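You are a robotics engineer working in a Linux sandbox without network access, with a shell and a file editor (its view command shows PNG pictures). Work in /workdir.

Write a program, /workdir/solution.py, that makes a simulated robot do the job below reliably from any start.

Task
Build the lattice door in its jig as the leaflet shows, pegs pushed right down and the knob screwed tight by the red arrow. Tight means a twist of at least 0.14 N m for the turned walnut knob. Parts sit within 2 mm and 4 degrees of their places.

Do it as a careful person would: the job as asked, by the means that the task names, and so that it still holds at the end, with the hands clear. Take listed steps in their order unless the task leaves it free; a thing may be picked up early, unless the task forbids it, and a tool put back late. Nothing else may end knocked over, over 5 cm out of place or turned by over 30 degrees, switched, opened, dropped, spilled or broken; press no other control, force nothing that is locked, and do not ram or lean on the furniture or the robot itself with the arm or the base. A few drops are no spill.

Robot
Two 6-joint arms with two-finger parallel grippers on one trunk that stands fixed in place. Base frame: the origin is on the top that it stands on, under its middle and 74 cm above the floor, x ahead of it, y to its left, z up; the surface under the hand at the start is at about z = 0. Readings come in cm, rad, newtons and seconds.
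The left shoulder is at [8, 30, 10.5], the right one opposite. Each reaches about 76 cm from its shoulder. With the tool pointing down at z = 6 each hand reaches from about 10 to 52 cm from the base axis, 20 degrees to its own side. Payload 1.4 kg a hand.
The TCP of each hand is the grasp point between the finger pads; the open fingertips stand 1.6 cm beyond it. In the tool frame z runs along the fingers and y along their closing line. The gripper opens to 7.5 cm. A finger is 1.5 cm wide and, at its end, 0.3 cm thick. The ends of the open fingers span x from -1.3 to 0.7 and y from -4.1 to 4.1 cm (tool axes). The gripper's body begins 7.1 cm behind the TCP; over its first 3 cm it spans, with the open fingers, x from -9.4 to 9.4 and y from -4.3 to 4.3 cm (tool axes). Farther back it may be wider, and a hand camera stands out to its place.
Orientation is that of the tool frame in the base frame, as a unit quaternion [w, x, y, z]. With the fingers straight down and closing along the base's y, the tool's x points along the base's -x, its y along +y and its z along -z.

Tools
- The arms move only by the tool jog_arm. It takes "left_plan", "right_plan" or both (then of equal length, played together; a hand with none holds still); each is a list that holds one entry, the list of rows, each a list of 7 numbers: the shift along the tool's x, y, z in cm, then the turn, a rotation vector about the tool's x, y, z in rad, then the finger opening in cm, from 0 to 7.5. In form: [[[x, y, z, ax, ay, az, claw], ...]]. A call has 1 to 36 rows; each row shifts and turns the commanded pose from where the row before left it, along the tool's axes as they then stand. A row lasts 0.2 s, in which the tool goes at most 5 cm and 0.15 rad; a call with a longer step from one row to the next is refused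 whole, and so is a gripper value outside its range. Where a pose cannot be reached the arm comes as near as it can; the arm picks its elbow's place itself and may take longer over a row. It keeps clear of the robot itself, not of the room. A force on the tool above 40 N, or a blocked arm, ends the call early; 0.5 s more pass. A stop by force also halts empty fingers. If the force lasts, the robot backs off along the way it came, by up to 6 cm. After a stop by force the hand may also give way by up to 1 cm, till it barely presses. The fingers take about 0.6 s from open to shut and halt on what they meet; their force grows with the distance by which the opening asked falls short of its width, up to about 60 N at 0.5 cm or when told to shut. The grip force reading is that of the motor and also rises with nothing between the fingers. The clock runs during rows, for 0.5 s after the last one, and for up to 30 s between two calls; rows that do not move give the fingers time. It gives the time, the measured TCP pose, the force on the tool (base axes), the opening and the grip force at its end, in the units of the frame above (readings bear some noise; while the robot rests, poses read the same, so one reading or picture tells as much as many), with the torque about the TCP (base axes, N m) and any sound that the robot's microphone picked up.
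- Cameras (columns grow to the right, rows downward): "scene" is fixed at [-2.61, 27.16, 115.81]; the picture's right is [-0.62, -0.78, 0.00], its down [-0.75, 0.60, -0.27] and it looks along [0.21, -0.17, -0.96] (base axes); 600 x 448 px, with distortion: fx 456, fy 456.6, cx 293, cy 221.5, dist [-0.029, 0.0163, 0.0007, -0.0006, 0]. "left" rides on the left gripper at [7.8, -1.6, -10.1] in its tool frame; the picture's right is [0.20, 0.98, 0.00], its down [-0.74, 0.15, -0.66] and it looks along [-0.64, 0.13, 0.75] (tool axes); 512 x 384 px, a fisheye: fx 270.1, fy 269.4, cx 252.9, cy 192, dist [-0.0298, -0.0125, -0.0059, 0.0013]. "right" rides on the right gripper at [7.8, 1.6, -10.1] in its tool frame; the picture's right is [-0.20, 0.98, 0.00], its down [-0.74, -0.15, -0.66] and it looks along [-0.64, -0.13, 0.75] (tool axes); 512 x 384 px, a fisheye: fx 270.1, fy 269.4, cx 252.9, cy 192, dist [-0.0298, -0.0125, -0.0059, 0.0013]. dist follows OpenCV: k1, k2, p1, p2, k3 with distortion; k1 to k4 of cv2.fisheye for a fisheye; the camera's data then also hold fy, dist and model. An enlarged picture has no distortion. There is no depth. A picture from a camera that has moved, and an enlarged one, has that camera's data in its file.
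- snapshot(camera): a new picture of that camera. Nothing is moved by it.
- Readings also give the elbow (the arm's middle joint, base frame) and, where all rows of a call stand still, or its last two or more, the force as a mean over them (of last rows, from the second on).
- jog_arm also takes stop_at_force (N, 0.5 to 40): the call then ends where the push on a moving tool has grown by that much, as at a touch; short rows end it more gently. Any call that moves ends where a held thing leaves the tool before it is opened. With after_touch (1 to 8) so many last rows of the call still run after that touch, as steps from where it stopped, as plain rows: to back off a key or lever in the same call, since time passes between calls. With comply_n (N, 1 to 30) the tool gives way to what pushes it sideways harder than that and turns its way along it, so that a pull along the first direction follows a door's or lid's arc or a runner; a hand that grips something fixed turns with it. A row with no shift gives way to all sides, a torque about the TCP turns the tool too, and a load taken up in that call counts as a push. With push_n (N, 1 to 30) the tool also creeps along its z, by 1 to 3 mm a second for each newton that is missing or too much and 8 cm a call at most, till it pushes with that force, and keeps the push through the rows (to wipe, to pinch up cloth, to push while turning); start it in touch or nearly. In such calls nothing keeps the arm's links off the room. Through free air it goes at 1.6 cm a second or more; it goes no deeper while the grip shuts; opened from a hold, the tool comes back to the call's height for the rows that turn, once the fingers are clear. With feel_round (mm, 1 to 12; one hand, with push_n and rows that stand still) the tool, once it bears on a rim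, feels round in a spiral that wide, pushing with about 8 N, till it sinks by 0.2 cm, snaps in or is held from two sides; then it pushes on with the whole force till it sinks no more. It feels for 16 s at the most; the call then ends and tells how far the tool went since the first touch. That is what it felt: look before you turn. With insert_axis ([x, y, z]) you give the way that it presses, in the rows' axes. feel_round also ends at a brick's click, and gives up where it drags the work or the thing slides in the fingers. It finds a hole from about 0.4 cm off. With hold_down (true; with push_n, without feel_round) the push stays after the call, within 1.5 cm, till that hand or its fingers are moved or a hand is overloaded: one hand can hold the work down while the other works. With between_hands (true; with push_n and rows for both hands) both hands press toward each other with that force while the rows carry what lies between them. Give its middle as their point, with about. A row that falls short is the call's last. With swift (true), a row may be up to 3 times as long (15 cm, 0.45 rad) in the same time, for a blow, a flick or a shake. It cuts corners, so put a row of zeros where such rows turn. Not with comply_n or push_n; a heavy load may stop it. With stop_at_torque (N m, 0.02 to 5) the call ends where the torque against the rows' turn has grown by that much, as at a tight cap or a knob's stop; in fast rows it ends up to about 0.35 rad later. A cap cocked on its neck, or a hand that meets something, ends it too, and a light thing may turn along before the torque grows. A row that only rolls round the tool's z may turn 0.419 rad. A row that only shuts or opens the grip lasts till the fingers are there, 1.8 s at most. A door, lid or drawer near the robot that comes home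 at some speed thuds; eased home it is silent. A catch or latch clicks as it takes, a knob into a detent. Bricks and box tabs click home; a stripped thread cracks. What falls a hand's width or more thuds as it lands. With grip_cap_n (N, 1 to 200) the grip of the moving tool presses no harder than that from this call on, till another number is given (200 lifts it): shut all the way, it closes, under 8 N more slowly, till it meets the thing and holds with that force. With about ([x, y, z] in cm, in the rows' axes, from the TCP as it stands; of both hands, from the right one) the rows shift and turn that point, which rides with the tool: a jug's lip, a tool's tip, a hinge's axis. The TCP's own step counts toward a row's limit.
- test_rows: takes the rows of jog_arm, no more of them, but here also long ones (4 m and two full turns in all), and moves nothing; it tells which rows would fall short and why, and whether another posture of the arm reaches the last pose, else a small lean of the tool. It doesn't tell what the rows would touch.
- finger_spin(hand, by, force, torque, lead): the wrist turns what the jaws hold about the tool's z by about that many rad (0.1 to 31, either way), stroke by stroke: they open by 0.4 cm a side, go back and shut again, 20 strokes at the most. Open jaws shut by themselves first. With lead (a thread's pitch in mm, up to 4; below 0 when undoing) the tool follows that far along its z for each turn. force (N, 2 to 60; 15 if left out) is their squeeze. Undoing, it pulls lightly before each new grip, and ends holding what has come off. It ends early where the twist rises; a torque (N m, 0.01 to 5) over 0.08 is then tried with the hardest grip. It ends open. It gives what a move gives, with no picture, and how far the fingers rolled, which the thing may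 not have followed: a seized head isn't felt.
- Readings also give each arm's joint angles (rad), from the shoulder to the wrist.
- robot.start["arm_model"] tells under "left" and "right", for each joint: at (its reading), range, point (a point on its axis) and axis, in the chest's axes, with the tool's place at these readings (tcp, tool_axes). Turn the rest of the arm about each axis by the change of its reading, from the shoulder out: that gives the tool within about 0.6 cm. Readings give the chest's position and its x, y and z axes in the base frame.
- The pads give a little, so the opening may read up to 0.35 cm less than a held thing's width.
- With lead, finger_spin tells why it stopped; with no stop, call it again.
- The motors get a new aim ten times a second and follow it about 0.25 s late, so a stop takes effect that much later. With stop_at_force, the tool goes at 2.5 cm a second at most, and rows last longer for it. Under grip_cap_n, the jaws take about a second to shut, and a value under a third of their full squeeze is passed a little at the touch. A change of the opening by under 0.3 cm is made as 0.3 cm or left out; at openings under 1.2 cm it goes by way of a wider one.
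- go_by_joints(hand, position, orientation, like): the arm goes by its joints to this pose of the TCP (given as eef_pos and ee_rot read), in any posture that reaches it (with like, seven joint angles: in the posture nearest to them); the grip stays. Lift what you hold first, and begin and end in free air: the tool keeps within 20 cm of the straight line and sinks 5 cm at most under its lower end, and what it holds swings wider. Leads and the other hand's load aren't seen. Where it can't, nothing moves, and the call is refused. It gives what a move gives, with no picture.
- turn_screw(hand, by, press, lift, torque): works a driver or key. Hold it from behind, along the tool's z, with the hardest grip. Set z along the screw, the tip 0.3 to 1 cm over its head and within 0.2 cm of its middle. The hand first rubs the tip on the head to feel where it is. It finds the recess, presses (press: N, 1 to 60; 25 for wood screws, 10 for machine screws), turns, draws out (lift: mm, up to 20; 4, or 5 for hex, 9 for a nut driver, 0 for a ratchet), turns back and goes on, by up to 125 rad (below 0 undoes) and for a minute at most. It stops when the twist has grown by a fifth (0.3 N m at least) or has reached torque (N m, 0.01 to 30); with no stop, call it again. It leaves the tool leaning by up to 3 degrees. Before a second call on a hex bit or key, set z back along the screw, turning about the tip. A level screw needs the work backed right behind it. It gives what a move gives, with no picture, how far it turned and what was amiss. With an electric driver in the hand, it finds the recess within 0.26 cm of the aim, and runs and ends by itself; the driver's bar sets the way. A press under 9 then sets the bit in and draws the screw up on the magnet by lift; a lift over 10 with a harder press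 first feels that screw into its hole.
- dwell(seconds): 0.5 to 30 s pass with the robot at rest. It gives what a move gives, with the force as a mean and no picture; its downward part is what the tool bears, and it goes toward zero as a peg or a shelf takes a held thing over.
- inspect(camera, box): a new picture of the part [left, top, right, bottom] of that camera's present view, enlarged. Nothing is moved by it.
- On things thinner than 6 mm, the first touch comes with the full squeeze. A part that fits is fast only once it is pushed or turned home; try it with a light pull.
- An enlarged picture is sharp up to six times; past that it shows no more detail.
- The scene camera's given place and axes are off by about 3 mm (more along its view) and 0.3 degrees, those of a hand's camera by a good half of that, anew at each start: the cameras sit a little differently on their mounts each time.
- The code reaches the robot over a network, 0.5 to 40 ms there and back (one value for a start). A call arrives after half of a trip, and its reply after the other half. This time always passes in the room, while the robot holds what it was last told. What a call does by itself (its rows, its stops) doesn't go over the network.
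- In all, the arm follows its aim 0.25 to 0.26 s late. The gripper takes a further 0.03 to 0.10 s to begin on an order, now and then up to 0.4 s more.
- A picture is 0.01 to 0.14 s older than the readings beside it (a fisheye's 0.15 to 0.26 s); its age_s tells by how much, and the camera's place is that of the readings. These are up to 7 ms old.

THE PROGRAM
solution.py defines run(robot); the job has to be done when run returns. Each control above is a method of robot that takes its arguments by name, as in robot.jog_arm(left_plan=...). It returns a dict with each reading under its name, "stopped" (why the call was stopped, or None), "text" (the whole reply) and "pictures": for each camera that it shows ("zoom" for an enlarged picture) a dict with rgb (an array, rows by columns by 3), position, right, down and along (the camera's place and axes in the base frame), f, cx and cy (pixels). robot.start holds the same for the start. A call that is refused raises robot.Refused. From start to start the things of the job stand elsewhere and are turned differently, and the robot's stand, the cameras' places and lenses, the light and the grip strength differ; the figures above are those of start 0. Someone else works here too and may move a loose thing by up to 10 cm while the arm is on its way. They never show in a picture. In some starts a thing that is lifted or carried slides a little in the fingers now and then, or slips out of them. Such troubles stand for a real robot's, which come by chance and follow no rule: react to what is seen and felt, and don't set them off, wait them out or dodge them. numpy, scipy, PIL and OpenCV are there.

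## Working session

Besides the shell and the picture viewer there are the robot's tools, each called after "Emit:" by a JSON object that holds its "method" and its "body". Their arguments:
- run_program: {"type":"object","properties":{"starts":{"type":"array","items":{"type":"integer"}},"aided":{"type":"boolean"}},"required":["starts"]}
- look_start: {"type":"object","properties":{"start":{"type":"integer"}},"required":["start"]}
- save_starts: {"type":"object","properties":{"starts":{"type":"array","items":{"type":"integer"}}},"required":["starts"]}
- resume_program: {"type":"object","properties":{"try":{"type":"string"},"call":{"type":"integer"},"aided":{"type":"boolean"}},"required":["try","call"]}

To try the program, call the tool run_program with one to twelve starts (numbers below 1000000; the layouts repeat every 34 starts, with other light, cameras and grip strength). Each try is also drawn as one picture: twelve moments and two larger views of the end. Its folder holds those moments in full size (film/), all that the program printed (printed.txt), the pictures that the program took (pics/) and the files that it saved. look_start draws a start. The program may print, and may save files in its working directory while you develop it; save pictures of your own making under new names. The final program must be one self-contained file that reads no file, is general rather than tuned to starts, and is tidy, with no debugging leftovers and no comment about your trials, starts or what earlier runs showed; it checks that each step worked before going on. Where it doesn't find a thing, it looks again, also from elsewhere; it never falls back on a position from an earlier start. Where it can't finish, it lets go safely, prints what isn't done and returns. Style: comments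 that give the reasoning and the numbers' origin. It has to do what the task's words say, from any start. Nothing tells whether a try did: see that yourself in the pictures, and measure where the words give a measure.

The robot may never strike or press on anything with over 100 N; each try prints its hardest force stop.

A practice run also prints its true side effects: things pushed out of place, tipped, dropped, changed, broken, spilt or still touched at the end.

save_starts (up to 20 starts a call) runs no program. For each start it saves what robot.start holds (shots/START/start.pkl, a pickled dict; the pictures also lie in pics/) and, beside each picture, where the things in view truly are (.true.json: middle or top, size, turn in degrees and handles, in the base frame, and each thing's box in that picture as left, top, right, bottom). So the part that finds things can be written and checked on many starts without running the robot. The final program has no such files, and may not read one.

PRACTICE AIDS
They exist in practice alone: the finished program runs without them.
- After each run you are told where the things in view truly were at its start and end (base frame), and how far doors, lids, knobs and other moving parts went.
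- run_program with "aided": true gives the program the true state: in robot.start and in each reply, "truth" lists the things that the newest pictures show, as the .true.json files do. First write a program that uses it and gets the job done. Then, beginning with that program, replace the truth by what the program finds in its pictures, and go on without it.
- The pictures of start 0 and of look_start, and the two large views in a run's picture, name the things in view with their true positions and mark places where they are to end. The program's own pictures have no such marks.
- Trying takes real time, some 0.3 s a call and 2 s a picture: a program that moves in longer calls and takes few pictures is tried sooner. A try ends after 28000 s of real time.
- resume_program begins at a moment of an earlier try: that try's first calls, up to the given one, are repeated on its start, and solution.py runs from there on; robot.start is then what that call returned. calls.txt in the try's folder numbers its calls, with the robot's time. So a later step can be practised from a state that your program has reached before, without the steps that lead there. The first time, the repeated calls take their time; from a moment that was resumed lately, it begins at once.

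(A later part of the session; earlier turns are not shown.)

```bash
cd /workdir && cat parts/30_arm* 
```

```text
# ---------------------------------------------------------------------------------------------- the arms

# Joint ranges and link lengths are those of robot.start["arm_model"], for an arm that stands straight up.
LOW = np.array([-2.58, -1.536, 0.035, -1.536, -1.536, -2.059])
HIGH = np.array([2.58, 2.059, 3.054, 1.536, 1.536, 2.059])
UPPER_ARM, FOREARM, FOREARM_BEND, WRIST = 26.4, math.hypot(6, 24.5), math.atan2(6, 24.5), 7.4
HAND = np.array([4.4, 0, 16.63])
STIFFNESS = np.array([80, 80, 80, 10, 10, 10])  # N m for each rad that a joint is kept from its aim, as the readings show
FOLDED = np.array([0, -0.5, 2.05, 1.4, 0, 0])  # the hand drawn in, 16 cm above the bench


def forward(base, q):
    """The tool's pose at these joint angles, and the place and the axis of each joint."""
    out, side = np.array([math.cos(q[0]), math.sin(q[0]), 0]), np.array([-math.sin(q[0]), math.cos(q[0]), 0])
    pitches = np.array([q[1], q[1] + q[2] - FOREARM_BEND, q[1] + q[2] + q[3]])
    links = np.outer(np.sin(pitches), out) + np.outer(np.cos(pitches), Z)
    places = np.cumsum([base, 2 * out, UPPER_ARM * links[0], FOREARM * links[1], WRIST * links[2], 0 * Z], axis=0)
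    front = math.cos(pitches[2]) * out - math.sin(pitches[2]) * Z
    axes = np.column_stack([front, side, links[2]]) @ rot(q[4] * X) @ rot(q[5] * Z)
    return pose(places[5] + axes @ HAND, axes), places, np.array([Z, side, side, side, front, axes[:, 2]])


def inverse(base, tool):
    """The joint angles for a pose of the tool, whatever their ranges; None beyond the links' reach."""
    x, y, z = (tool[:3, 3] - tool[:3, :3] @ HAND - base).tolist()
    (ax, bx, cx), (ay, by, cy), (_, _, cz) = tool[:3, :3].tolist()
    turn = math.atan2(y, x)
    c, s = math.cos(turn), math.sin(turn)
    pitch = math.atan2(c * cx + s * cy, cz) % (2 * math.pi)
    r, z = math.hypot(x, y) - 2 - WRIST * math.sin(pitch), z - WRIST * math.cos(pitch)
    cosine = (r * r + z * z - UPPER_ARM ** 2 - FOREARM ** 2) / (2 * UPPER_ARM * FOREARM)
    if abs(cosine) > 1:
        return None
    bend = math.acos(cosine)
    shoulder = math.atan2(r, z) - math.atan2(FOREARM * math.sin(bend), UPPER_ARM + FOREARM * cosine)
    elbow = bend + FOREARM_BEND
    return np.array([turn, shoulder, elbow, pitch - shoulder - elbow, math.asin(min(1, max(-1, s * cx - c * cy))),
                     math.atan2(c * ay - s * ax, c * by - s * bx)])


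def folded(q):
    return np.array([q[0], *FOLDED[1:5], q[5]])


def lifted(q, by):
    return q - by * np.eye(6)[1]


def slack(q):
    """How far joint angles are from the ends of their ranges, or the elbow from stretched (0.1 for each cm)."""
    if q is None:
        return -1.0
    return min((q - LOW).min(), (HIGH - q).min(), 5.16 * (math.cos(0.08) - math.cos((q[2] - FOREARM_BEND) / 2)))


# Sections of a finger from its tip up: z, back x, front x, and its inner and outer y from the pad's plane.
FINGER = np.array([(1.6, -0.39, 0.7, 0, 0.29), (-1.0, -3.16, 0.66, 0.064, 0.77),
                   (-3.5, -5.8, 0.75, 0.15, 1.8), (-5.3, -9.6, 0.8, 0.3, 2.7), (-7.0, -9.6, 0.8, 0.3, 2.7)])


def finger_shape(side, pieces, spacing):
    return Shape([Block([(x, side * y, z) for z, *xs, inner, outer in FINGER[k:k + 2] for x in xs
                         for y in (inner, outer)], BLACK) for k in range(pieces)], spacing=spacing)


def finger_spheres():
    spheres = []
    for z in (1.45, 1.05, 0.55, -0.05, -0.8, -1.7, -2.8, -4.2, -6.0):
        back, front, inner, outer = (np.interp(-z, -FINGER[:, 0], FINGER[:, k]) for k in range(1, 5))
        r = (outer - inner) / 2
        count = math.ceil((front - back) / max(0.45, 1.8 * r))
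        spheres += [(x, inner + r, z, r) for x in np.linspace(back + r, front - r, count)]
    return np.array(spheres)


FINGER_SPHERES = finger_spheres()
FINGER_TIPS = {side: finger_shape(side, 1, 0.2) for side in (1, -1)}
FINGERS = {side: finger_shape(side, 4, 50) for side in (1, -1)}
# The plate that carries the fingers, the motor behind it, and the camera on its stick, all with some room.
PALM_SPHERES = np.array([(x, y, -7.5, 1.7) for x in np.linspace(-8.5, -0.4, 5) for y in np.linspace(-3.2, 3.2, 4)]
                        + [(-4.4, 0, z, 3.7) for z in (-10.5, -13.5, -16.5)] + [(-8.5, 0, -9.8, 2)]
                        + [(x, 0, -11.5, 1.7) for x in (0, 2, 4, 6)] + [(8.5, y, -10.8, 2.1) for y in (-1.7, 1.7)])
PALM = Shape([box((-9.8, 0.9), (-4.5, 4.5), (-8.7, -6.2), BLACK), box((-7.6, -1.2), (-3.2, 3.2), (-22, -8.7), BLACK)],
             spacing=50)


def link_spheres(places, axes):
    """Spheres along the upper arm, the forearm, which starts 6 cm above the elbow, and the wrist with its motor."""
    _, shoulder, elbow, wrist, hand, _ = places
    knee = elbow + 6 * unit(rot((FOREARM_BEND - math.pi / 2) * axes[1]) @ (wrist - elbow))
    centres = [np.linspace(shoulder, elbow, 6)[3:], np.linspace(knee, wrist, 7), hand, hand - 5.5 * axes[4]]
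    return np.column_stack([np.vstack(centres), [5.5, 5.5, 6] + [5] * 7 + [4.5, 4.2]])


# What makes the true pose differ from the readings, with standard deviations: offsets of the six joints,
# their sag under the hand's weight, their backlash, a shift of the base, a twist of the tool on its wrist,
# and a last twist for what all these miss, which holds only nearby. The sag is always downward.
ERRORS = np.array([0.04, 0.012, 0.015, 0.035, 0.03, 0.04] + [0.005] * 6 + [0.0008] * 6 + [2, 2, 0.7]
                  + [0.1] * 3 + [0.003] * 3 + [0.09] * 3 + [0.004] * 3)
LAG = np.array([0.5, 0.5, 0.8, 0.02, 0.02, 0.02])  # the most by which friction keeps the tool from its aim
SAG = np.array([0] * 7 + [-0.004, -0.004, -0.005, -0.003] + [0] * 22)


class Trouble(Exception):
    """A step did not work out; the job looks again and tries anew."""


def reading_pose(reply, name):
    return pose(reply[name + "_eef_pos"], Rotation.from_quat(np.roll(reply[name + "_ee_rot"], -1)).as_matrix())


def camera_pose(picture):
    axes = np.column_stack([picture["right"], picture["down"], picture["along"]])
    return pose(picture["position"], Rotation.from_matrix(axes).as_matrix())


def carried(where, spheres):
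    return np.column_stack([apply(where, spheres[:, :3]), spheres[:, 3]])


def raised(tool, by):
    """The tool drawn back along its pads, as steeply as can be."""
    return shifted(tool, by * unit(Z - tool[2, 1] * tool[:3, 1]))


def hand_spheres(opening):
    finger = FINGER_SPHERES + [0, opening / 2, 0, 0]
    return np.vstack([finger, finger * [1, -1, 1, 1], PALM_SPHERES])


class Arm:
    """One arm: what it was told, what it reads, and a Kalman filter's belief of where it truly is.
    While it holds a part, load is the part's kind and hold its pose in the tool's frame."""

    def __init__(self, robot, name):
        self.robot, self.name, self.side = robot, name, 1 if name == "left" else -1
        self.base = np.array([6, 30 * self.side, 10.5])
        self.errors, self.covariance = SAG.copy(), np.diag(ERRORS ** 2)
        self.read = self.aim = reading_pose(robot.start, name)
        self.q, self.flank, self.lag = inverse(self.base, self.read), np.zeros(6), np.zeros(6)
        self.opening = self.width = min(robot.start[name + "_width"], 7.5)
        self.lens = robot.start["pictures"][name]
        self.mount = self.given_mount = inv(self.read) @ camera_pose(self.lens)
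        self.palette, self.reply = Palette(), robot.start
        self.load = self.hold = None
        self.astray = False  # whether its aim may differ from the robot's
        self.verdicts, self.refusals = {}, []  # what test_rows said of postures near the robot's body

    # ---- where the arm truly is

    def model(self, q):
        """The tool's true pose at these readings, and how its twist depends on the errors."""
        tool, places, axes = forward(self.base, q)
        levers = np.cross(axes, apply(tool, (-4, 0, -9)) - places)[:, 2] / [30, 30, 30, 10, 10, 10]
        bends = np.hstack([np.eye(6), np.diag(levers), np.diag(self.flank)])
        joints, base, fixed, local = np.split(self.errors, [18, 21, 27])
        tool, places, axes = forward(self.base + base, q + bends @ joints)
        tool = tool @ twist(fixed + local)
        back = np.kron(np.eye(2), tool[:3, :3].T)
        moves = back @ np.hstack([np.cross(axes, tool[:3, 3] - places), axes]).T
        return tool, np.hstack([moves @ bends, back[:, :3], np.eye(6), np.eye(6)])

    @property
    def tool(self):
        return self.model(self.q)[0]

    @property
    def foot(self):
        return self.base + self.errors[18:21]

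    def reach(self, goal, spare=0.06):
        """Roughly the readings for a true pose, if the joints have that much to spare there; else None."""
        q = inverse(self.foot, goal)
        return None if q is None or slack(q - self.errors[:6]) < spare else q - self.errors[:6]

    def aim_for(self, goal):
        """The reading at which the tool is truly at the goal, or as near as a joint at its limit allows."""
        q = self.reach(goal, -0.05)
        for _ in range(2):
            if slack(q) > -0.05:
                q = inverse(self.base, forward(self.base, q)[0] @ inv(self.model(q)[0]) @ goal)
        if slack(q) <= -0.05:
            raise Trouble(f"the {self.name} hand cannot reach its goal")
        return forward(self.base, np.clip(q, LOW + 0.005, HIGH - 0.005))[0]

    def note(self, read):
        """Take in a new reading; the local error fades with the way that the tool has gone."""
        distance, angle = gap(read, self.read)
        keep = np.ones(len(ERRORS))
        keep[-6:] = math.exp(-(distance + 20 * angle) / 12)
        self.errors = self.errors * keep
        self.covariance = self.covariance * np.outer(keep, keep) + np.diag(ERRORS ** 2 * (1 - keep ** 2))
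        q = inverse(self.base, read)
        if q is not None:
            self.flank = np.clip(self.flank + (q - self.q) / 0.003, -1, 1)
            self.q = q
        self.read = read

    def correct(self, motion, noise):
        """Correct the belief by the motion that takes known things to where they seem to be. noise is the
        covariance of that motion in the tool's frame. Returns what is left of the motion."""
        tool, slope = self.model(self.q)
        gain = self.covariance @ slope.T @ np.linalg.inv(slope @ self.covariance @ slope.T + noise)
        self.errors = self.errors + gain @ untwist(inv(tool) @ inv(motion) @ tool)
        self.covariance = self.covariance - gain @ slope @ self.covariance
        self.covariance = (self.covariance + self.covariance.T) / 2
        return self.tool @ inv(tool) @ motion

    def locate(self, views, bodies, others=(), unsure=0):
        """Correct the belief from views, all taken here, of bodies whose places are known, or known but for
        the covariance unsure (in the tool's frame). The fit's motion is what is left for the bodies."""
        tool, slope = self.model(self.q)
        prior = slope @ self.covariance @ slope.T + unsure
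        fit = match(views, bodies, tool, 2 * prior + np.diag([0.05] * 3 + [0.002] * 3) ** 2, others)
        if not fit.sound:
            return None
        fit.motion = self.correct(fit.motion, unsure + fit.covariance + np.diag([0.003] * 3 + [0.0002] * 3) ** 2)
        for view in views:
            view.camera, view.blockers[:3] = self.tool @ self.mount, self.bodies()
        return fit

    def spheres(self, q, opening=None, loaded=True):
        """Spheres that fill the arm and its load at these readings."""
        tool, places, axes = forward(self.foot, q + self.errors[:6])
        spheres = [carried(tool, hand_spheres(self.width if opening is None else opening)), link_spheres(places, axes)]
        if loaded and self.load:
            spheres.append(carried(tool @ self.hold, self.load.spheres))
        return np.vstack(spheres)

    def trunk(self, q):
        """Spheres along the base and the upper arm, as they block the arm's own view."""
        places = forward(self.foot, q + self.errors[:6])[1]
        centres = np.vstack([self.foot - np.outer((8.5, 5.5, 2.5), Z), np.linspace(places[1], places[2], 8)])
        return np.column_stack([centres, [4.2] * 3 + [5, 5] + [4.4] * 5 + [6]])

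    def bodies(self):
        """The hand as it blocks a view."""
        tool = self.tool
        return [(FINGERS[side], tool @ pose(side * self.width / 2 * Y), 0.12) for side in (1, -1)] + [(PALM, tool, 0.5)]

    # ---- moving

    def took(self, reply):
        """Take in a call's reply. Where the call ended early or fell short, the aim is about where the tool is."""
        self.reply, self.width = reply, reply[self.name + "_width"]
        self.note(reading_pose(reply, self.name))
        if reply["stopped"]: log("  STOP", self.name, reply["stopped"][:200])  #DBG
        if "out of reach" in reply["text"]: log("  SHORT", self.name, self.q, reply["text"].split("out of reach")[1].splitlines()[0][34:160])  #DBG
        if reply["stopped"] or "out of reach" in reply["text"]:
            self.aim, self.astray = self.read, True
        return reply

    def check(self, reply):
        if self.took(reply)["stopped"]:
            raise Trouble(f"the {self.name} arm was stopped: {reply['stopped']}")
        if self.load and self.width < 0.15:
            raise Trouble(f"the {self.load.name} has slipped out")

    def play(self, aims=(), opening=None, rest=1, **options):
        """Send one row for each aim, and then rows that stand still."""
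        self.opening = float(np.clip(self.opening if opening is None else opening, 0, 7.5))
        aims = list(aims)
        aims += [aims[-1] if aims else self.aim] * rest
        for first in range(0, len(aims), 36):
            some = aims[first:first + 36]
            rows = [untwist(inv(a) @ b).tolist() + [self.opening] for a, b in zip([self.aim] + some, some)]
            reply = self.robot.jog_arm(**{self.name + "_plan": [rows]}, **options)
            self.aim = some[-1]
            self.check(reply)

    def move(self, goal, step=1.0):
        """Take the tool to a true pose along a straight line, a step (cm) in each row."""
        self.play(line(self.aim, self.aim_for(goal), step))

    def rise(self, by):
        """Draw the tool out; at the end of its reach, nearer to the base as well, or else by the shoulder."""
        goal, inward = raised(self.tool, by), unit((self.foot - self.tool[:3, 3]) * [1, 1, 0])
        ways = (shifted(goal, k * inward) for k in sorted(np.arange(-6, 6.1, 0.5), key=abs))
        way = next((way for way in ways if self.reach(way, 0.02) is not None), None)
        self.move(self.model(lifted(self.q, by / 30))[0] if way is None else way)

    def glide(self, goals, pushes=None, **options):
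        """Go through true poses, a row for each, with the aim ahead of the tool by the lag of the joints. Each
        may have a push (a point of the tool, a force), for which the joints are wound up like springs."""
        aims = [pose(aim[:3, 3] + self.lag[:3], rot(self.lag[3:]) @ aim[:3, :3]) for aim in map(self.aim_for, goals)]
        for k, (point, force) in enumerate(pushes or ()):
            q = inverse(self.base, aims[k])
            if q is not None:
                _, places, axes = forward(self.base, q)
                torques = np.cross(axes, apply(aims[k], point) - places) @ force / 100
                aims[k] = forward(self.base, q + torques / STIFFNESS)[0]
        self.play(line(self.aim, aims[0], 0.6) + aims[1:], **options)

    def steer(self, goal, gain=0.6):
        """Go to a true pose nearby, and learn a share of the lag. The joints stick and slip by a millimetre, so
        to make up for all of each miss would only scatter the tool more."""
        self.glide([goal])
        lag = np.append(self.aim[:3, 3] - self.read[:3, 3], rotvec(self.aim[:3, :3] @ self.read[:3, :3].T))
        self.lag += gain * (np.clip(lag, -LAG, LAG) - self.lag)

    def settle(self, goal, within, tries):
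        for _ in range(tries):
            if np.abs(untwist(inv(self.tool) @ goal) * [1, 1, 1, 8, 8, 8]).max() > within:
                self.steer(goal)

    def objection(self, postures):
        """What the robot, which keeps its own distance from itself, has against going through these postures."""
        ways = [np.linspace(a, b, 1 + 36 // (len(postures) - 1))[1:] for a, b in zip(postures, postures[1:])]
        aims = [forward(self.base, q)[0] for q in np.vstack(ways)]
        rows = [untwist(inv(a) @ b).tolist() + [self.opening] for a, b in zip([self.aim] + aims, aims)]
        try:
            text = self.robot.test_rows(**{self.name + "_plan": [rows]})["text"]
        except self.robot.Refused as refusal:
            return str(refusal)
        return text if "short" in text else ""

    def allowed(self, q):
        """Whether the robot lets the hand come so near to its body, and 1 cm nearer. It never minds beyond 22 cm
        from the axis of the arm's base or of the pole between the arms."""
        tool, key = forward(self.base, q)[0], tuple(np.round(q / 0.02))
        ways = np.vstack([(axis - apply(tool, [(0, 0, 0), (-4.4, 0, -10)])) * [1, 1, 0] for axis in (self.base, -2 * X)])
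        way = min(ways, key=np.linalg.norm)
        if any(np.abs(q - refused).max() < 0.1 for refused in self.refusals):
            return False
        if key not in self.verdicts and np.linalg.norm(way) < 22:
            nearer = inverse(self.base, shifted(tool, unit(way)))
            postures = [self.q, folded(q), lifted(q, 0.15), q] + [nearer] * bool(slack(nearer) > 0)
            self.verdicts[key] = "body" not in self.objection(postures)
        return self.verdicts.get(key, True)

    def swing(self, postures, opening=None):
        """Go through these joint angles at up to 4 cm or 0.135 rad in a row, easing in and out."""
        fine = np.vstack([np.linspace(a, b, 12)[:-1] for a, b in zip(postures, postures[1:])] + [postures[-1]])
        tools = [forward(self.base, q)[0] for q in fine]
        steps = [np.max(np.divide(gap(a, b), (4, 0.135))) for a, b in zip(tools, tools[1:])]
        way = np.cumsum([0] + steps) + 1e-9 * np.arange(len(fine))
        speeds = np.minimum(1, 0.35 * np.arange(1, math.ceil(way[-1]) + 3))
        marks = np.cumsum(speeds * speeds[::-1])
        marks *= way[-1] / marks[-1]
        self.lag = np.zeros(6)
        self.play((forward(self.base, [np.interp(mark, way, q) for q in fine.T])[0] for mark in marks), opening)
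        # Rows are relative, so each one that ends early shifts the robot's aim from ours for good. A move by
        # joints to the same pose, being absolute, puts that right. Friction alone leaves up to 0.6 cm and 0.015 rad.
        if self.astray or max(np.divide(gap(tools[-1], self.read), (0.7, 0.018))) > 1:
            log("  SYNC", self.name, self.astray, deg(untwist(inv(tools[-1]) @ self.read)))  #DBG
            reply = self.robot.go_by_joints(
                hand=self.name, position=tools[-1][:3, 3].tolist(), like=np.insert(postures[-1], 2, 0).tolist(),
                orientation=np.roll(Rotation.from_matrix(tools[-1][:3, :3]).as_quat(), 1).tolist())
            self.aim, self.astray = tools[-1], False
            self.check(reply)

    # ---- seeing

    def look(self, points=None):
        """An enlarged picture that takes in these points, as far as the lens allows, or else a wide one."""
        flat = np.array([[-0.95, -1.55], [0.95, 0.35]])
        if points is not None:
            local = apply(inv(self.tool @ self.mount), points)
            flat = np.clip(local[:, :2] / np.maximum(local[:, 2:], 1), [-1.1, -1.7], [1.1, 0.6])
        middle = np.maximum((flat.min(axis=0) + flat.max(axis=0)) / 2, -0.82)
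        half = max(np.abs(flat - middle).max(), 0.14)
        # The enlargement is a square about the box, so a flat box gives its middle and its width.
        ends = middle + [[-half, 0], [half, 0]]
        radius = np.linalg.norm(ends, axis=1, keepdims=True)
        bent = np.polyval([*self.lens["dist"][::-1], 1], np.arctan(radius) ** 2) * np.arctan(radius)
        pixels = ends / (radius + 1e-9) * bent * self.lens["f"] + [self.lens["cx"], self.lens["cy"]]
        height, width = self.lens["rgb"].shape[:2]
        (left, right), row = np.clip(pixels[:, 0], 0, width), float(np.clip(pixels[:, 1].mean(), 0, height - 2))
        picture = self.robot.inspect(camera=self.name, box=[float(left), row, float(right), row + 2])["pictures"]["zoom"]
        self.note(camera_pose(picture) @ inv(self.given_mount))
        return View(picture, self.tool @ self.mount, self.palette, self.bodies())

    def find_mount(self):
        """Learn how the camera sits on the hand from the outlines of the open fingertips."""
        view = self.look(apply(self.tool, [(0, side * 5.2, z) for side in (1, -1) for z in (-1, 2)]))
        tool, view.blockers = self.tool, []
        tips = [(FINGER_TIPS[side], tool @ pose(side * self.width / 2 * Y)) for side in (1, -1)]
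        fit = match([view], tips, tool, [0.2] * 3 + [0.003] * 3)
        dump("mount", view, fit)  #DBG
        if fit.score > 0.12:
            self.mount = inv(tool) @ inv(fit.motion) @ tool @ self.mount
        log(self.name, "mount %.2f" % fit.score, deg(untwist(self.mount @ inv(self.given_mount))))  #DBG
        return fit.score > 0.12
```

```bash
cd /workdir && cat parts/40_bench* 
```

```text
# --------------------------------------------------------------------------------------------- the bench

# The bench's top about the jig, which is screwed to its middle. Walls stand behind its far and left edges.
BENCH_X, BENCH_Y = (-37, 39), (-59, 59)


class Thing:
    """A part that has been seen, and the evidence with which it was made out."""

    def __init__(self, kind, where, evidence=0.0):
        self.kind, self.pose, self.evidence = kind, where, evidence

    @property
    def place(self):
        return self.pose[:3, 3]

    def boxes(self):
        stud = [(self.pose @ pose(STUD), (0.3, 0.3, 0.4))] if self.kind is STUDDED else []
        return [(self.pose, self.kind.half)] + stud


def block_boxes(shape, where):
    return [(where @ pose((b.corners.max(axis=0) + b.corners.min(axis=0)) / 2), np.ptp(b.corners, axis=0) / 2)
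            for b in shape.blocks]


def distance_between(spheres, others):
    return (cdist(spheres[:, :3], others[:, :3]) - spheres[:, 3:] - others[:, 3]).min()


class Room:
    """Boxes, each a (pose, half sizes), and spheres that an arm has to keep off."""

    def __init__(self, boxes, spheres=np.zeros((0, 4))):
        self.back = np.array([inv(where)[:3] for where, _ in boxes], np.float32)
        self.halves, self.spheres = np.array([half for _, half in boxes], np.float32)[..., None], spheres

    def clearance(self, spheres):
        local = np.abs(self.back[..., :3] @ spheres[:, :3].T.astype(np.float32) + self.back[..., 3:]) - self.halves
        distance = np.sqrt(np.sum(np.maximum(local, 0) ** 2, axis=1)) + np.minimum(local.max(axis=1), 0)
        least = (distance - spheres[:, 3]).min()
        if len(self.spheres):
            least = min(least, distance_between(self.spheres, spheres))
        return float(least)

    def heights(self, points):
        """The height of the boxes' tops over these points, each box taken as if it were level."""
        heights = np.zeros(len(points))
        for back, half in zip(self.back, self.halves[..., 0]):
            middle, up = -back[:, :3].T @ back[:, 3], np.abs(back[:, 2])
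            near = np.flatnonzero(np.abs(points[:, :2] - middle[:2]).max(axis=1) < np.linalg.norm(half))
            local = (points[near, :2] - middle[:2]) @ back[:, :2].T
            near = near[np.all((np.abs(local) <= half) | (up > 0.7), axis=1)]
            heights[near] = np.maximum(heights[near], middle[2] + up @ half)
        return heights


def framing(arm, tool, points):
    """What it costs to have these points low in the picture, where the fingers are, or beyond its rim."""
    local = apply(inv(tool @ arm.mount), points)
    flat = local[:, :2] / local[:, 2:]
    return 0.6 * flat[:, 1].mean() + 3 * np.maximum(np.abs(flat - (0, -0.8)) - (0.85, 0.6), 0).max()


class Bench:
    """What is known to stand where, and the ways of the arms among it."""

    def __init__(self, robot):
        self.robot, self.arms = robot, [Arm(robot, "right"), Arm(robot, "left")]
        self.jig = self.tray = self.leaflet = None
        self.loose, self.placed = [], {}
        self.hints, self.surveys = [], 0  # places that need another look, and how often all was looked over
        self.misses, self.setbacks = [], 0  # places where taking failed, and troubles since the last part went in
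        self.rng = np.random.default_rng(0)

    def other(self, arm):
        return self.arms[arm is self.arms[0]]

    def fixtures(self, combs=True):
        """The boxes of all that a loose part may rest on."""
        boxes = [(pose(-5 * Z), (300, 300, 5))]
        if self.jig is not None:
            boxes += block_boxes(JIG, self.jig)
        if self.tray is not None:
            boxes += block_boxes(TRAY, self.tray)[:None if combs else 2]
        return boxes + [b for thing in self.placed.values() for b in thing.boxes()]

    def bodies(self, margin):
        """What is fixed or built in, as it blocks a view."""
        shapes = [(JIG, self.jig)] + [(thing.kind.shape, thing.pose) for thing in self.placed.values()]
        return [(shape, where, margin) for shape, where in shapes + [(TRAY, self.tray)] if where is not None]

    def room(self, arm, without=None, parked=False):
        """All that this arm has to keep off, but for one thing; the other arm as it stands, or once parked."""
        boxes = self.fixtures() + [b for thing in self.loose if thing is not without for b in thing.boxes()]
        feet = [a.foot * [1, 1, 0] for a in self.arms]
        for foot in feet:
            boxes += [(pose(foot), (4.4, 4.4, 16)), (pose(foot), (4, 10.5, 0.7))]
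        pole = pose(np.mean(feet, axis=0) - [8, 1, 0])  # it stands between the arms on a round foot and slants back
        boxes += [(pole, (5.3, 5.3, 5)), (shifted(pole, -1.5 * X), (5, 4.5, 60))]
        if self.jig is None:
            boxes += [(pose(100 * X), (50, 300, 35)), (pose(89 * Y), (300, 50, 300))]  # keep near the middle
        else:
            boxes += [(self.jig @ pose((BENCH_X[1] + 52) * X), (50, 300, 300)),
                      (self.jig @ pose((BENCH_Y[1] + 51.5) * Y), (300, 50, 300))]
            # Till the leaflet is found, it may be anywhere behind the jig.
            boxes.append(self.leaflet or (self.jig @ pose((37, 5, 0)), (20, 40, 35)))
        other = self.other(arm)
        return Room(boxes, other.spheres(self.home(other) if parked else other.q) + [0, 0, 0, 0.5])

    def route(self, arm, end, room):
        """Postures from here to the end between which the way is free: straight, lifted or drawn in, or else
        along two trees of random postures that are grown from both ends till they meet."""
        start = inverse(arm.base, arm.aim)
        needed = min(1.2, *(room.clearance(arm.spheres(q)) - 0.3 for q in (start, end)))

        def free(a, b):
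            count = math.ceil(np.abs(b - a) @ [45, 45, 35, 20, 20, 12] / 2.5) + 1
            return all(room.clearance(arm.spheres(q)) > needed for q in np.linspace(a, b, count))

        def candidates():
            yield from [[]] + [[lifted((start + end) / 2, by)] for by in (0.1, 0.25)]
            yield from ([lifted(start, by), lifted(end, by)] for by in (0.12, 0.3))
            yield from ([folded(start)], [folded(end)], [folded(start), folded(end)])
            yield [lifted(start, 0.2), folded(start), folded(end), lifted(end, 0.2)]
            trees = [[start]], [[end]]
            for _ in range(250):
                via = self.rng.dirichlet((1, 1, 1)) @ [start, end, folded(start)]
                via += self.rng.normal(0, [0.4, 0.25, 0.25, 0.2, 0.2, 0.5])
                ways = [min(tree, key=lambda way: np.abs(way[-1] - via).sum()) for tree in trees]
                joined = [slack(via) > 0.1 and free(via, way[-1]) for way in ways]
                if all(joined):
                    log("  RRT", arm.name, _, len(ways[0]), len(ways[1]))  #DBG
                    yield ways[0][1:] + [via] + ways[1][:0:-1]
                else:
                    for tree, way in itertools.compress(zip(trees, ways), joined):
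                        tree.append(way + [via])

        ways = ([start, *way, end] for way in candidates())
        for postures in itertools.islice((way for way in ways if all(map(free, way, way[1:]))), 16):
            objection = arm.objection(postures)
            if not objection:
                return postures
            log("  OBJECTION", len(postures), objection[:150])  #DBG
            if "no clear posture" in objection:
                arm.refusals += [end] * ("body" in objection)
                break
        raise Trouble(f"there is no free way for the {arm.name} arm")

    def travel(self, arm, goal, opening=None):
        """Take the tool through free air to a true pose, with the other arm out of the way."""
        self.park(self.other(arm))
        arm.swing(self.route(arm, inverse(arm.base, arm.aim_for(goal)), self.room(arm)), opening)

    def home(self, arm):
        """Folded, and turned outward if the jig lies on this arm's side, where there is room for that."""
        outward = self.jig is not None and arm.side * self.jig[1, 3] > 0
        return FOLDED + outward * arm.side * 0.8 * np.eye(6)[0]

    def park(self, arm):
        if np.abs(arm.q - self.home(arm)).max() > 0.1:
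            arm.swing(self.route(arm, self.home(arm), self.room(arm)))

    def vantages(self, arm, points, distance, side=Z):
        """Poses of the tool, with their postures, in which the camera has some points about that far off.
        Views from near the given side that have all points clear of the hand and the arm come first."""
        found, points = [], np.reshape(points, (-1, 3))
        for yaw, lean, cant, row in itertools.product(np.arange(12) * math.pi / 6, np.arange(-0.4, 0.81, 0.2),
                                                      (-0.5, -0.25, 0, 0.25, 0.5), (-0.65, -0.35)):
            sight = arm.mount[:3, :3] @ unit(np.array([0, row, 1]))
            axes = rot(yaw * Z) @ DOWN @ rot(-lean * Y) @ rot(cant * X)
            tool = pose(points.mean(axis=0) - axes @ (arm.mount[:3, 3] + distance * sight), axes)
            q = arm.reach(tool, 0.1) if tool[2, 3] > 7 else None
            if q is not None:
                cost = 2 * math.acos(min(1.0, -side @ axes @ sight)) + 0.12 * np.abs(q - arm.q).sum() + framing(arm, tool, points)
                if np.linalg.norm(points - arm.foot, axis=1).min() < 25:
                    cost += 4 * shaded(apply(tool, arm.mount[:3, 3]), points, arm.trunk(q)).mean()
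                found.append((cost, tool, q))
        return [entry[1:] for entry in sorted(found, key=lambda entry: entry[0])]

    def go_to_one(self, arm, choices, shun=None):
        """Go to the first of these vantages that is free: with the other arm parked, or else clear of the spheres
        through which it is going to move."""
        if shun is None:
            self.park(self.other(arm))
        room = self.room(arm)
        for tool, q in choices:
            spheres = arm.spheres(q)
            if room.clearance(spheres) > 2 and (shun is None or distance_between(spheres, shun) > 3.5):
                try:
                    postures = self.route(arm, inverse(arm.base, arm.aim_for(tool)), room)
                except Trouble:
                    continue
                arm.swing(postures)
                return True
        return False

    def view(self, arm, points=None):
        """A picture in which the arms count as blocking."""
        view, other = arm.look(points), self.other(arm)
        balls = other.spheres(other.q, loaded=False)
        view.balls = np.vstack([balls[balls[:, 3] > 1.5] + [0, 0, 0, 0.5], other.trunk(other.q), arm.trunk(arm.q)])
        view.blockers += other.bodies()
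        keep_view(arm, view)  #DBG
        return view
```

```bash
cd /workdir && sed -n 1,260p parts/50_survey* 
```

```text
# ------------------------------------------------------------------------------------------ finding things

class Map:
    """A grid of points over a part of the bench, on which views are laid together."""

    def __init__(self, frame, low, high, cell, height):
        xs, ys = np.arange(low[0], high[0], cell), np.arange(low[1], high[1], cell)
        self.cell, self.shape = cell, (len(xs), len(ys))
        grid = np.stack([*np.meshgrid(xs, ys, indexing="ij"), np.full(self.shape, height)], axis=-1)
        self.points = apply(frame, grid.reshape(-1, 3))

    def blend(self, views, features, bodies=()):
        """features(view, colours, pixels) at each point, from the steepest view that sees it, and where any does."""
        total, best = None, np.full(len(self.points), 0.35)
        for view in views:
            pixels = view.project(self.points)
            steep = unit(view.camera[:3, 3] - self.points)[:, 2]
            seen = np.flatnonzero(view.inside(pixels) & (steep > best))
            seen = seen[~view.hidden(self.points[seen], bodies)]
            values = features(view, view.colours(pixels.reshape(*self.shape, 2)).reshape(-1, 3)[seen], pixels[seen])
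            total = np.zeros((len(best), values.shape[1]), np.float32) if total is None else total
            total[seen], best[seen] = values, steep[seen]
        return total.reshape(*self.shape, -1), best.reshape(self.shape) > 0.35

    def find_plate(self, views, half, sign):
        """The likeliest pose, up to a half turn, of a rectangle that is warmer (sign 1) or colder (-1) in
        colour than each of its four borders, and by how much."""
        span = COLOURS[PLY, :2] - COLOURS[BLUE, :2]
        warmth, seen = self.blend(views, lambda view, rgb, _: chroma(rgb)[:, :2] @ span[:, None] / (span @ span))
        warmth, seen = sign * warmth[..., 0] * seen, seen.astype(np.float32)
        size = math.ceil((math.hypot(*half) + 3) / self.cell)
        u, v = np.mgrid[-size:size + 1, -size:size + 1] * self.cell
        best = (-1.0, None)
        for yaw in np.arange(-math.pi / 2, math.pi / 2 - 0.01, math.pi / 16):
            x, y = u * math.cos(yaw) + v * math.sin(yaw), v * math.cos(yaw) - u * math.sin(yaw)
            along, across = np.abs(x) < half[0], np.abs(y) < half[1]
            masks = [along & across] + [across & (np.abs(x - s * (half[0] + 1.2)) < 1.2) for s in (-1, 1)]
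            masks += [along & (np.abs(y - s * (half[1] + 1.2)) < 1.2) for s in (-1, 1)]
            kernels = [(mask / mask.sum()).astype(np.float32) for mask in masks]
            shares = np.array([cv2.filter2D(seen, -1, k, borderType=cv2.BORDER_CONSTANT) for k in kernels])
            means = np.array([cv2.filter2D(warmth, -1, k, borderType=cv2.BORDER_CONSTANT) for k in kernels])
            means /= np.maximum(shares, 0.01)
            merit = np.where(shares.min(axis=0) > 0.35, means[0] - (means[1:].max(axis=0) + means[1:].mean(axis=0)) / 2, -1)
            if merit.max() > best[0]:
                best = (float(merit.max()), pose(self.points[merit.argmax()] * [1, 1, 0], rot(yaw * Z)))
        return best


def sample(view, points):
    """The median colour of those points that show."""
    points = points[view.inside(view.project(points)) & ~view.hidden(points)]
    return np.median(view.colours(view.project(points)[None])[0], axis=0) if len(points) > 2 else None


def learn_colours(view, jig):
    grid = np.array([(x, y, BOARD) for x in np.arange(-11, 11.1, 0.5) for y in np.arange(-13, 13.1, 0.5)])
    x, y = np.abs(grid[:, :2]).T
    colours = [sample(view, apply(jig, grid[mask])) for mask in ((x > 7.8) & (y < 7.5) | (y > 10.2) & (x < 5),
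                                                                 (x < 6) & (y < 8.5))]
    if all(colour is not None for colour in colours):
        view.palette.learn(*colours)


def spot_jig(view):
    """The jig's pose as this view has it, if it shows: a cold panel on warm plywood, and the red arrow."""
    eye = view.camera[:3, 3]
    # Seen aslant from an arm whose errors are not known yet, the jig may seem centimetres too high or too low.
    found = [(*Map(np.eye(4), eye - 55, eye + 55, 0.6, 1.4 + z).find_plate([view], (6.9, 9.4), -1), z) for z in (0, 2.5, 5, -2.5)]
    contrast, jig, z = max(found, key=lambda entry: entry[0])
    if contrast < 0.4:
        return None
    jig = shifted(jig, z * Z)
    learn_colours(view, jig)
    fit = match([view], [(JIG, jig)], jig, [0.8, 0.8, 1.2, 0.06, 0.06, 0.08])
    log("spot %.2f %.2f" % (contrast, fit.score), deg(untwist(fit.motion @ jig)))  #DBG
    dump("spot", view, fit)  #DBG
    if fit.score < 0.18:
        return None
    ends = [fit.motion @ jig @ turned(k * math.pi * Z) for k in (0, 1)]
    colours = [sample(view, apply(end, [(-11.5 + 0.2 * a, 0.2 * b, BOARD) for a, b in CORNERS])) for end in ends]
    red = [0.5 if colour is None else (chroma(colour) - view.palette.offset)[0] for colour in colours]
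    return ends[int(np.argmax(red))] if abs(red[0] - red[1]) > 0.2 else None


def level(where):
    return pose(where[:3, 3] * [1, 1, 0], rot(heading(where[:3, 0]) * Z))


def find_jig(bench):
    """Look down on the middle of the arms' reach, from side to side. Returns the arm that saw the jig."""
    for distance, y in itertools.product((36, 30), (12, -12, 24, -24, 2, -2)):
        arm, area = bench.arms[y > 0], [(31 + 11 * a, y + 13 * b, 1) for a, b in CORNERS]
        jig = spot_jig(bench.view(arm)) if bench.go_to_one(arm, bench.vantages(arm, area, distance)) else None
        if jig is not None:
            bench.jig = level(jig)
            return arm
    raise Trouble("the jig is not to be seen")


def calibrate(bench, arm, landmarks, count):
    """Look at the landmarks from postures that are as unlike as can be, which shows the joints' errors."""
    choices = [c for _, where in landmarks for distance in (21, 27, 35) for c in bench.vantages(arm, where[:3, 3], distance)]
    been, good = [arm.q], 0
    for _ in range(2 * count):
        choices.sort(key=lambda c: -min(np.abs(c[1] - q) @ [2, 1, 1, 1, 1, 0.7] for q in been) + 3 * c[0][2, 2])
        if good == count or not bench.go_to_one(arm, choices):
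            break
        been.append(arm.q)
        before = arm.tool  #DBG
        fit = arm.locate([bench.view(arm)], landmarks)
        log("cal", arm.name, fit and "%.2f %d" % (fit.score, fit.support), deg(untwist(inv(before) @ arm.tool)))  #DBG
        good += fit is not None
    if good < 3:
        raise Trouble(f"the {arm.name} camera does not make out the jig")


def set_up(bench, arm):
    """Teach an arm its camera's colours and mount, and its own errors."""
    for distance in (30, 36, 42, 26):
        if bench.go_to_one(arm, bench.vantages(arm, bench.jig[:3, 3], distance)):
            jig = spot_jig(bench.view(arm))
            if jig is not None:
                arm.correct(jig @ inv(bench.jig), spread(inv(arm.tool) @ jig, [0.5] * 3 + [0.02] * 3))
                break
    else:
        raise Trouble(f"the {arm.name} camera does not find the jig")
    arm.find_mount()
    view = bench.view(arm)
    if arm.locate([view], [(JIG, bench.jig)]):
        learn_colours(view, bench.jig)
    calibrate(bench, arm, [(JIG, bench.jig)], 5)


def bearings(bench, arm):
    """A wide view. Where the jig or the tray is near in it, they put the hand's place right, so that what is seen
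    from here lies truly among their walls."""
    view = bench.view(arm)
    landmarks = [(shape, where) for shape, where in ((JIG, bench.jig), (TRAY, bench.tray)) if where is not None
                 and view.inside(view.project(where[:3, 3]), 40) and gap(where, view.camera)[0] < 45]
    if landmarks:
        before = arm.tool  #DBG
        fit = arm.locate([view], landmarks, [(t.kind.shape, t.pose, 0.1) for t in (*bench.loose, *bench.placed.values())])
        log("  bearings", arm.name, len(landmarks), fit and "%.2f %d" % (fit.score, fit.support), (arm.tool - before)[:3, 3])  #DBG
    return view


def nearer_arm(bench, place):
    return min(bench.arms, key=lambda arm: np.linalg.norm(arm.foot - place))


def scan(bench, targets):
    """A wide view of each target, taken by the nearer hand."""
    views = []
    for arm, target in itertools.product(bench.arms, targets):
        if arm is nearer_arm(bench, target):
            if any(bench.go_to_one(arm, bench.vantages(arm, target, distance)) for distance in (28, 36)):
                views.append(bearings(bench, arm))
    return views


def bench_map(bench, cell, middle=(0, 0, 0), radius=200):
    """A map of the bench's top within a square about a point."""
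    middle, (low, high) = apply(inv(bench.jig), middle)[:2], np.transpose([BENCH_X, BENCH_Y])
    return Map(bench.jig, np.clip(middle - radius, low, high - 5), np.clip(middle + radius, low + 5, high), cell, 0.6)


def best_views(views, points, bodies=()):
    """The views in order of how fully, how steeply and from how near they show these points."""
    def merit(view):
        shown = view.inside(view.project(points), 4) & ~view.hidden(points, bodies)
        sight = view.camera[:3, 3] - points.mean(axis=0)
        return shown.mean() ** 3 * unit(sight)[2] / np.linalg.norm(sight)
    return sorted(views, key=merit, reverse=True)


def find_tray(bench, views):
    chart = bench_map(bench, 0.6)
    for view in views:
        view.blockers.append((JIG, bench.jig, 0.3))
    _, tray = chart.find_plate(views, TRAY.high[:2], 1)
    for view in views:
        view.blockers.pop()
    if tray is not None:
        view = best_views(views, apply(tray, [(a * 11, b * 13, 1) for a, b in CORNERS] + [Z]))[0]
        ends = [tray @ turned(k * math.pi * Z) for k in (0, 1)]
        fits = [match([view], [(TRAY, end)], end, [0.6, 0.6, 0.1, 0.005, 0.005, 0.06]) for end in ends]
        fit, end = max(zip(fits, ends), key=lambda pair: pair[0].score)
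        log("tray", [round(f.score, 2) for f in fits], deg(untwist(inv(bench.jig) @ fit.motion @ end)))  #DBG
        if fit.score > 0.15:
            bench.tray = level(fit.motion @ end)


def find_leaflet(bench, views):
    """The leaflet is the one large pale patch. Its foot is the straight stretch of the patch's near edge."""
    chart = bench_map(bench, 0.4)
    chart.points[:, 2] = 0
    pale, _ = chart.blend(views, lambda view, rgb, _: view.palette.shares(rgb)[:, [WHITE, MAPLE]].sum(axis=1, keepdims=True))
    patch = cv2.morphologyEx((cv2.blur(pale[..., 0], (3, 3)) > 0.6).astype(np.uint8), cv2.MORPH_OPEN, np.ones((5, 5)))
    patch[:int(-BENCH_X[0] / chart.cell)] = 0
    columns = np.flatnonzero(patch.any(axis=0))
    edge = chart.points.reshape(*chart.shape, 3)[patch.argmax(axis=0)[columns], columns]
    foot = edge[:0]
    for a, b in zip(edge, edge[40:]):
        on_line = edge[np.abs(np.cross(edge - a, unit(b - a))[:, 2]) < 0.5]
        foot = max(foot, on_line, key=len)
    if len(foot) * chart.cell > 25:
        # It is an A3 sheet that leans back by 30 degrees; the box also takes in the fold behind it.
        middle, axes = (foot[0] + foot[-1]) / 2, rot((heading(foot[-1] - foot[0]) - math.pi / 2) * Z)
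        half = max(21.5, np.linalg.norm(foot[-1] - foot[0]) / 2, 43 - np.linalg.norm(foot[-1] - foot[0]) / 2)
        bench.leaflet = (pose(middle, axes @ rot(0.52 * Y)) @ pose((7.7, 0, 15)), (8, half, 16))
        log("leaflet", apply(inv(bench.jig), middle), half)  #DBG


def strongest_strip(points, width):
    """Among scattered points, the straight unbroken strip of this width that holds the most. Returns its
    middle, heading and length, and which points are in it."""
    angles = np.arange(120) * math.pi / 120
    across = (points[:, :2] - points[:, :2].mean(axis=0)) @ np.array([-np.sin(angles), np.cos(angles)])
    bins = np.round((across - across.min()) / 0.1).astype(int)
    counts = np.array([np.bincount(column, minlength=bins.max() + 1) for column in bins.T], np.float32)
    counts = cv2.blur(cv2.blur(counts, (int(width / 0.1) | 1, 1), borderType=cv2.BORDER_CONSTANT), (5, 1))
    angle, offset = np.unravel_index(counts.argmax(), counts.shape)
    inside = np.abs(bins[:, angle] - offset) * 0.1 <= width / 2 + 0.1
    along = points @ [math.cos(angles[angle]), math.sin(angles[angle]), 0]
    ordered = np.sort(along[inside])
    run = max(np.split(ordered, np.flatnonzero(np.diff(ordered) > 1.5) + 1), key=len)
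    inside &= (along >= run[0]) & (along <= run[-1])
    middle = points[inside].mean(axis=0)
    middle += ((run[0] + run[-1]) / 2 - along[inside].mean()) * rot(angles[angle] * Z)[:, 0]
    return middle, angles[angle], run[-1] - run[0] + 0.2, inside


def rest_on(ground, middle, yaw, kind, rest, overhang=0.3):
    """The pose of a part that lies in one of its rests along a heading over a point. Like any straight thing,
    it bears on the highest line between two points of the ground to either side of its middle."""
    corners, axes = np.vstack([apply(rest, block.corners) for block in kind.shape.blocks]), rot(yaw * Z)
    half = max(corners[:, 0].max() - overhang, 0.1)
    spots = np.linspace(-half, half, 2 * math.ceil(half / 0.4) + 2)
    heights = ground.heights(middle + np.outer(spots, axes[:, 0]))
    near, far = np.split(np.array([spots, heights]), 2, axis=1)
    slopes = (far[1] - near[1][:, None]) / (far[0] - near[0][:, None])
    levels = near[1][:, None] - slopes * near[0][:, None] - 1e-3 * np.abs(slopes)
    slope = slopes.flat[levels.argmax()] * (not kind.round)
    return pose((*middle[:2], levels.max() - corners[:, 2].min()), axes @ rot(-math.atan(slope) * Y)) @ rest


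def resting(ground, middle, yaw, kind, rest):
    """The poses that such a part may have: its ends may or may not reach a step, and a peg may be in a hole."""
    where, other = (rest_on(ground, middle, yaw, kind, rest, overhang) for overhang in (0.2, 1.3))
    if kind is PEG and abs(rest[2, 2]) > 0.9 and where[2, 3] > 3:
        return [where, shifted(where, -1.0 * Z)]
    return [where, other] if gap(where, other)[0] > 0.1 else [where]


def guesses(kinds, ground, material, middle, yaw, length):
    """Those of these kinds of part, with poses, that might show as this strip."""
    for kind in kinds:
        for rest in kind.rests if kind.material == material else ():
            half = np.abs(rest[:3, :3]) @ kind.half
            # A part may show shorter where it is hidden, and longer by its height in a slanting view.
```

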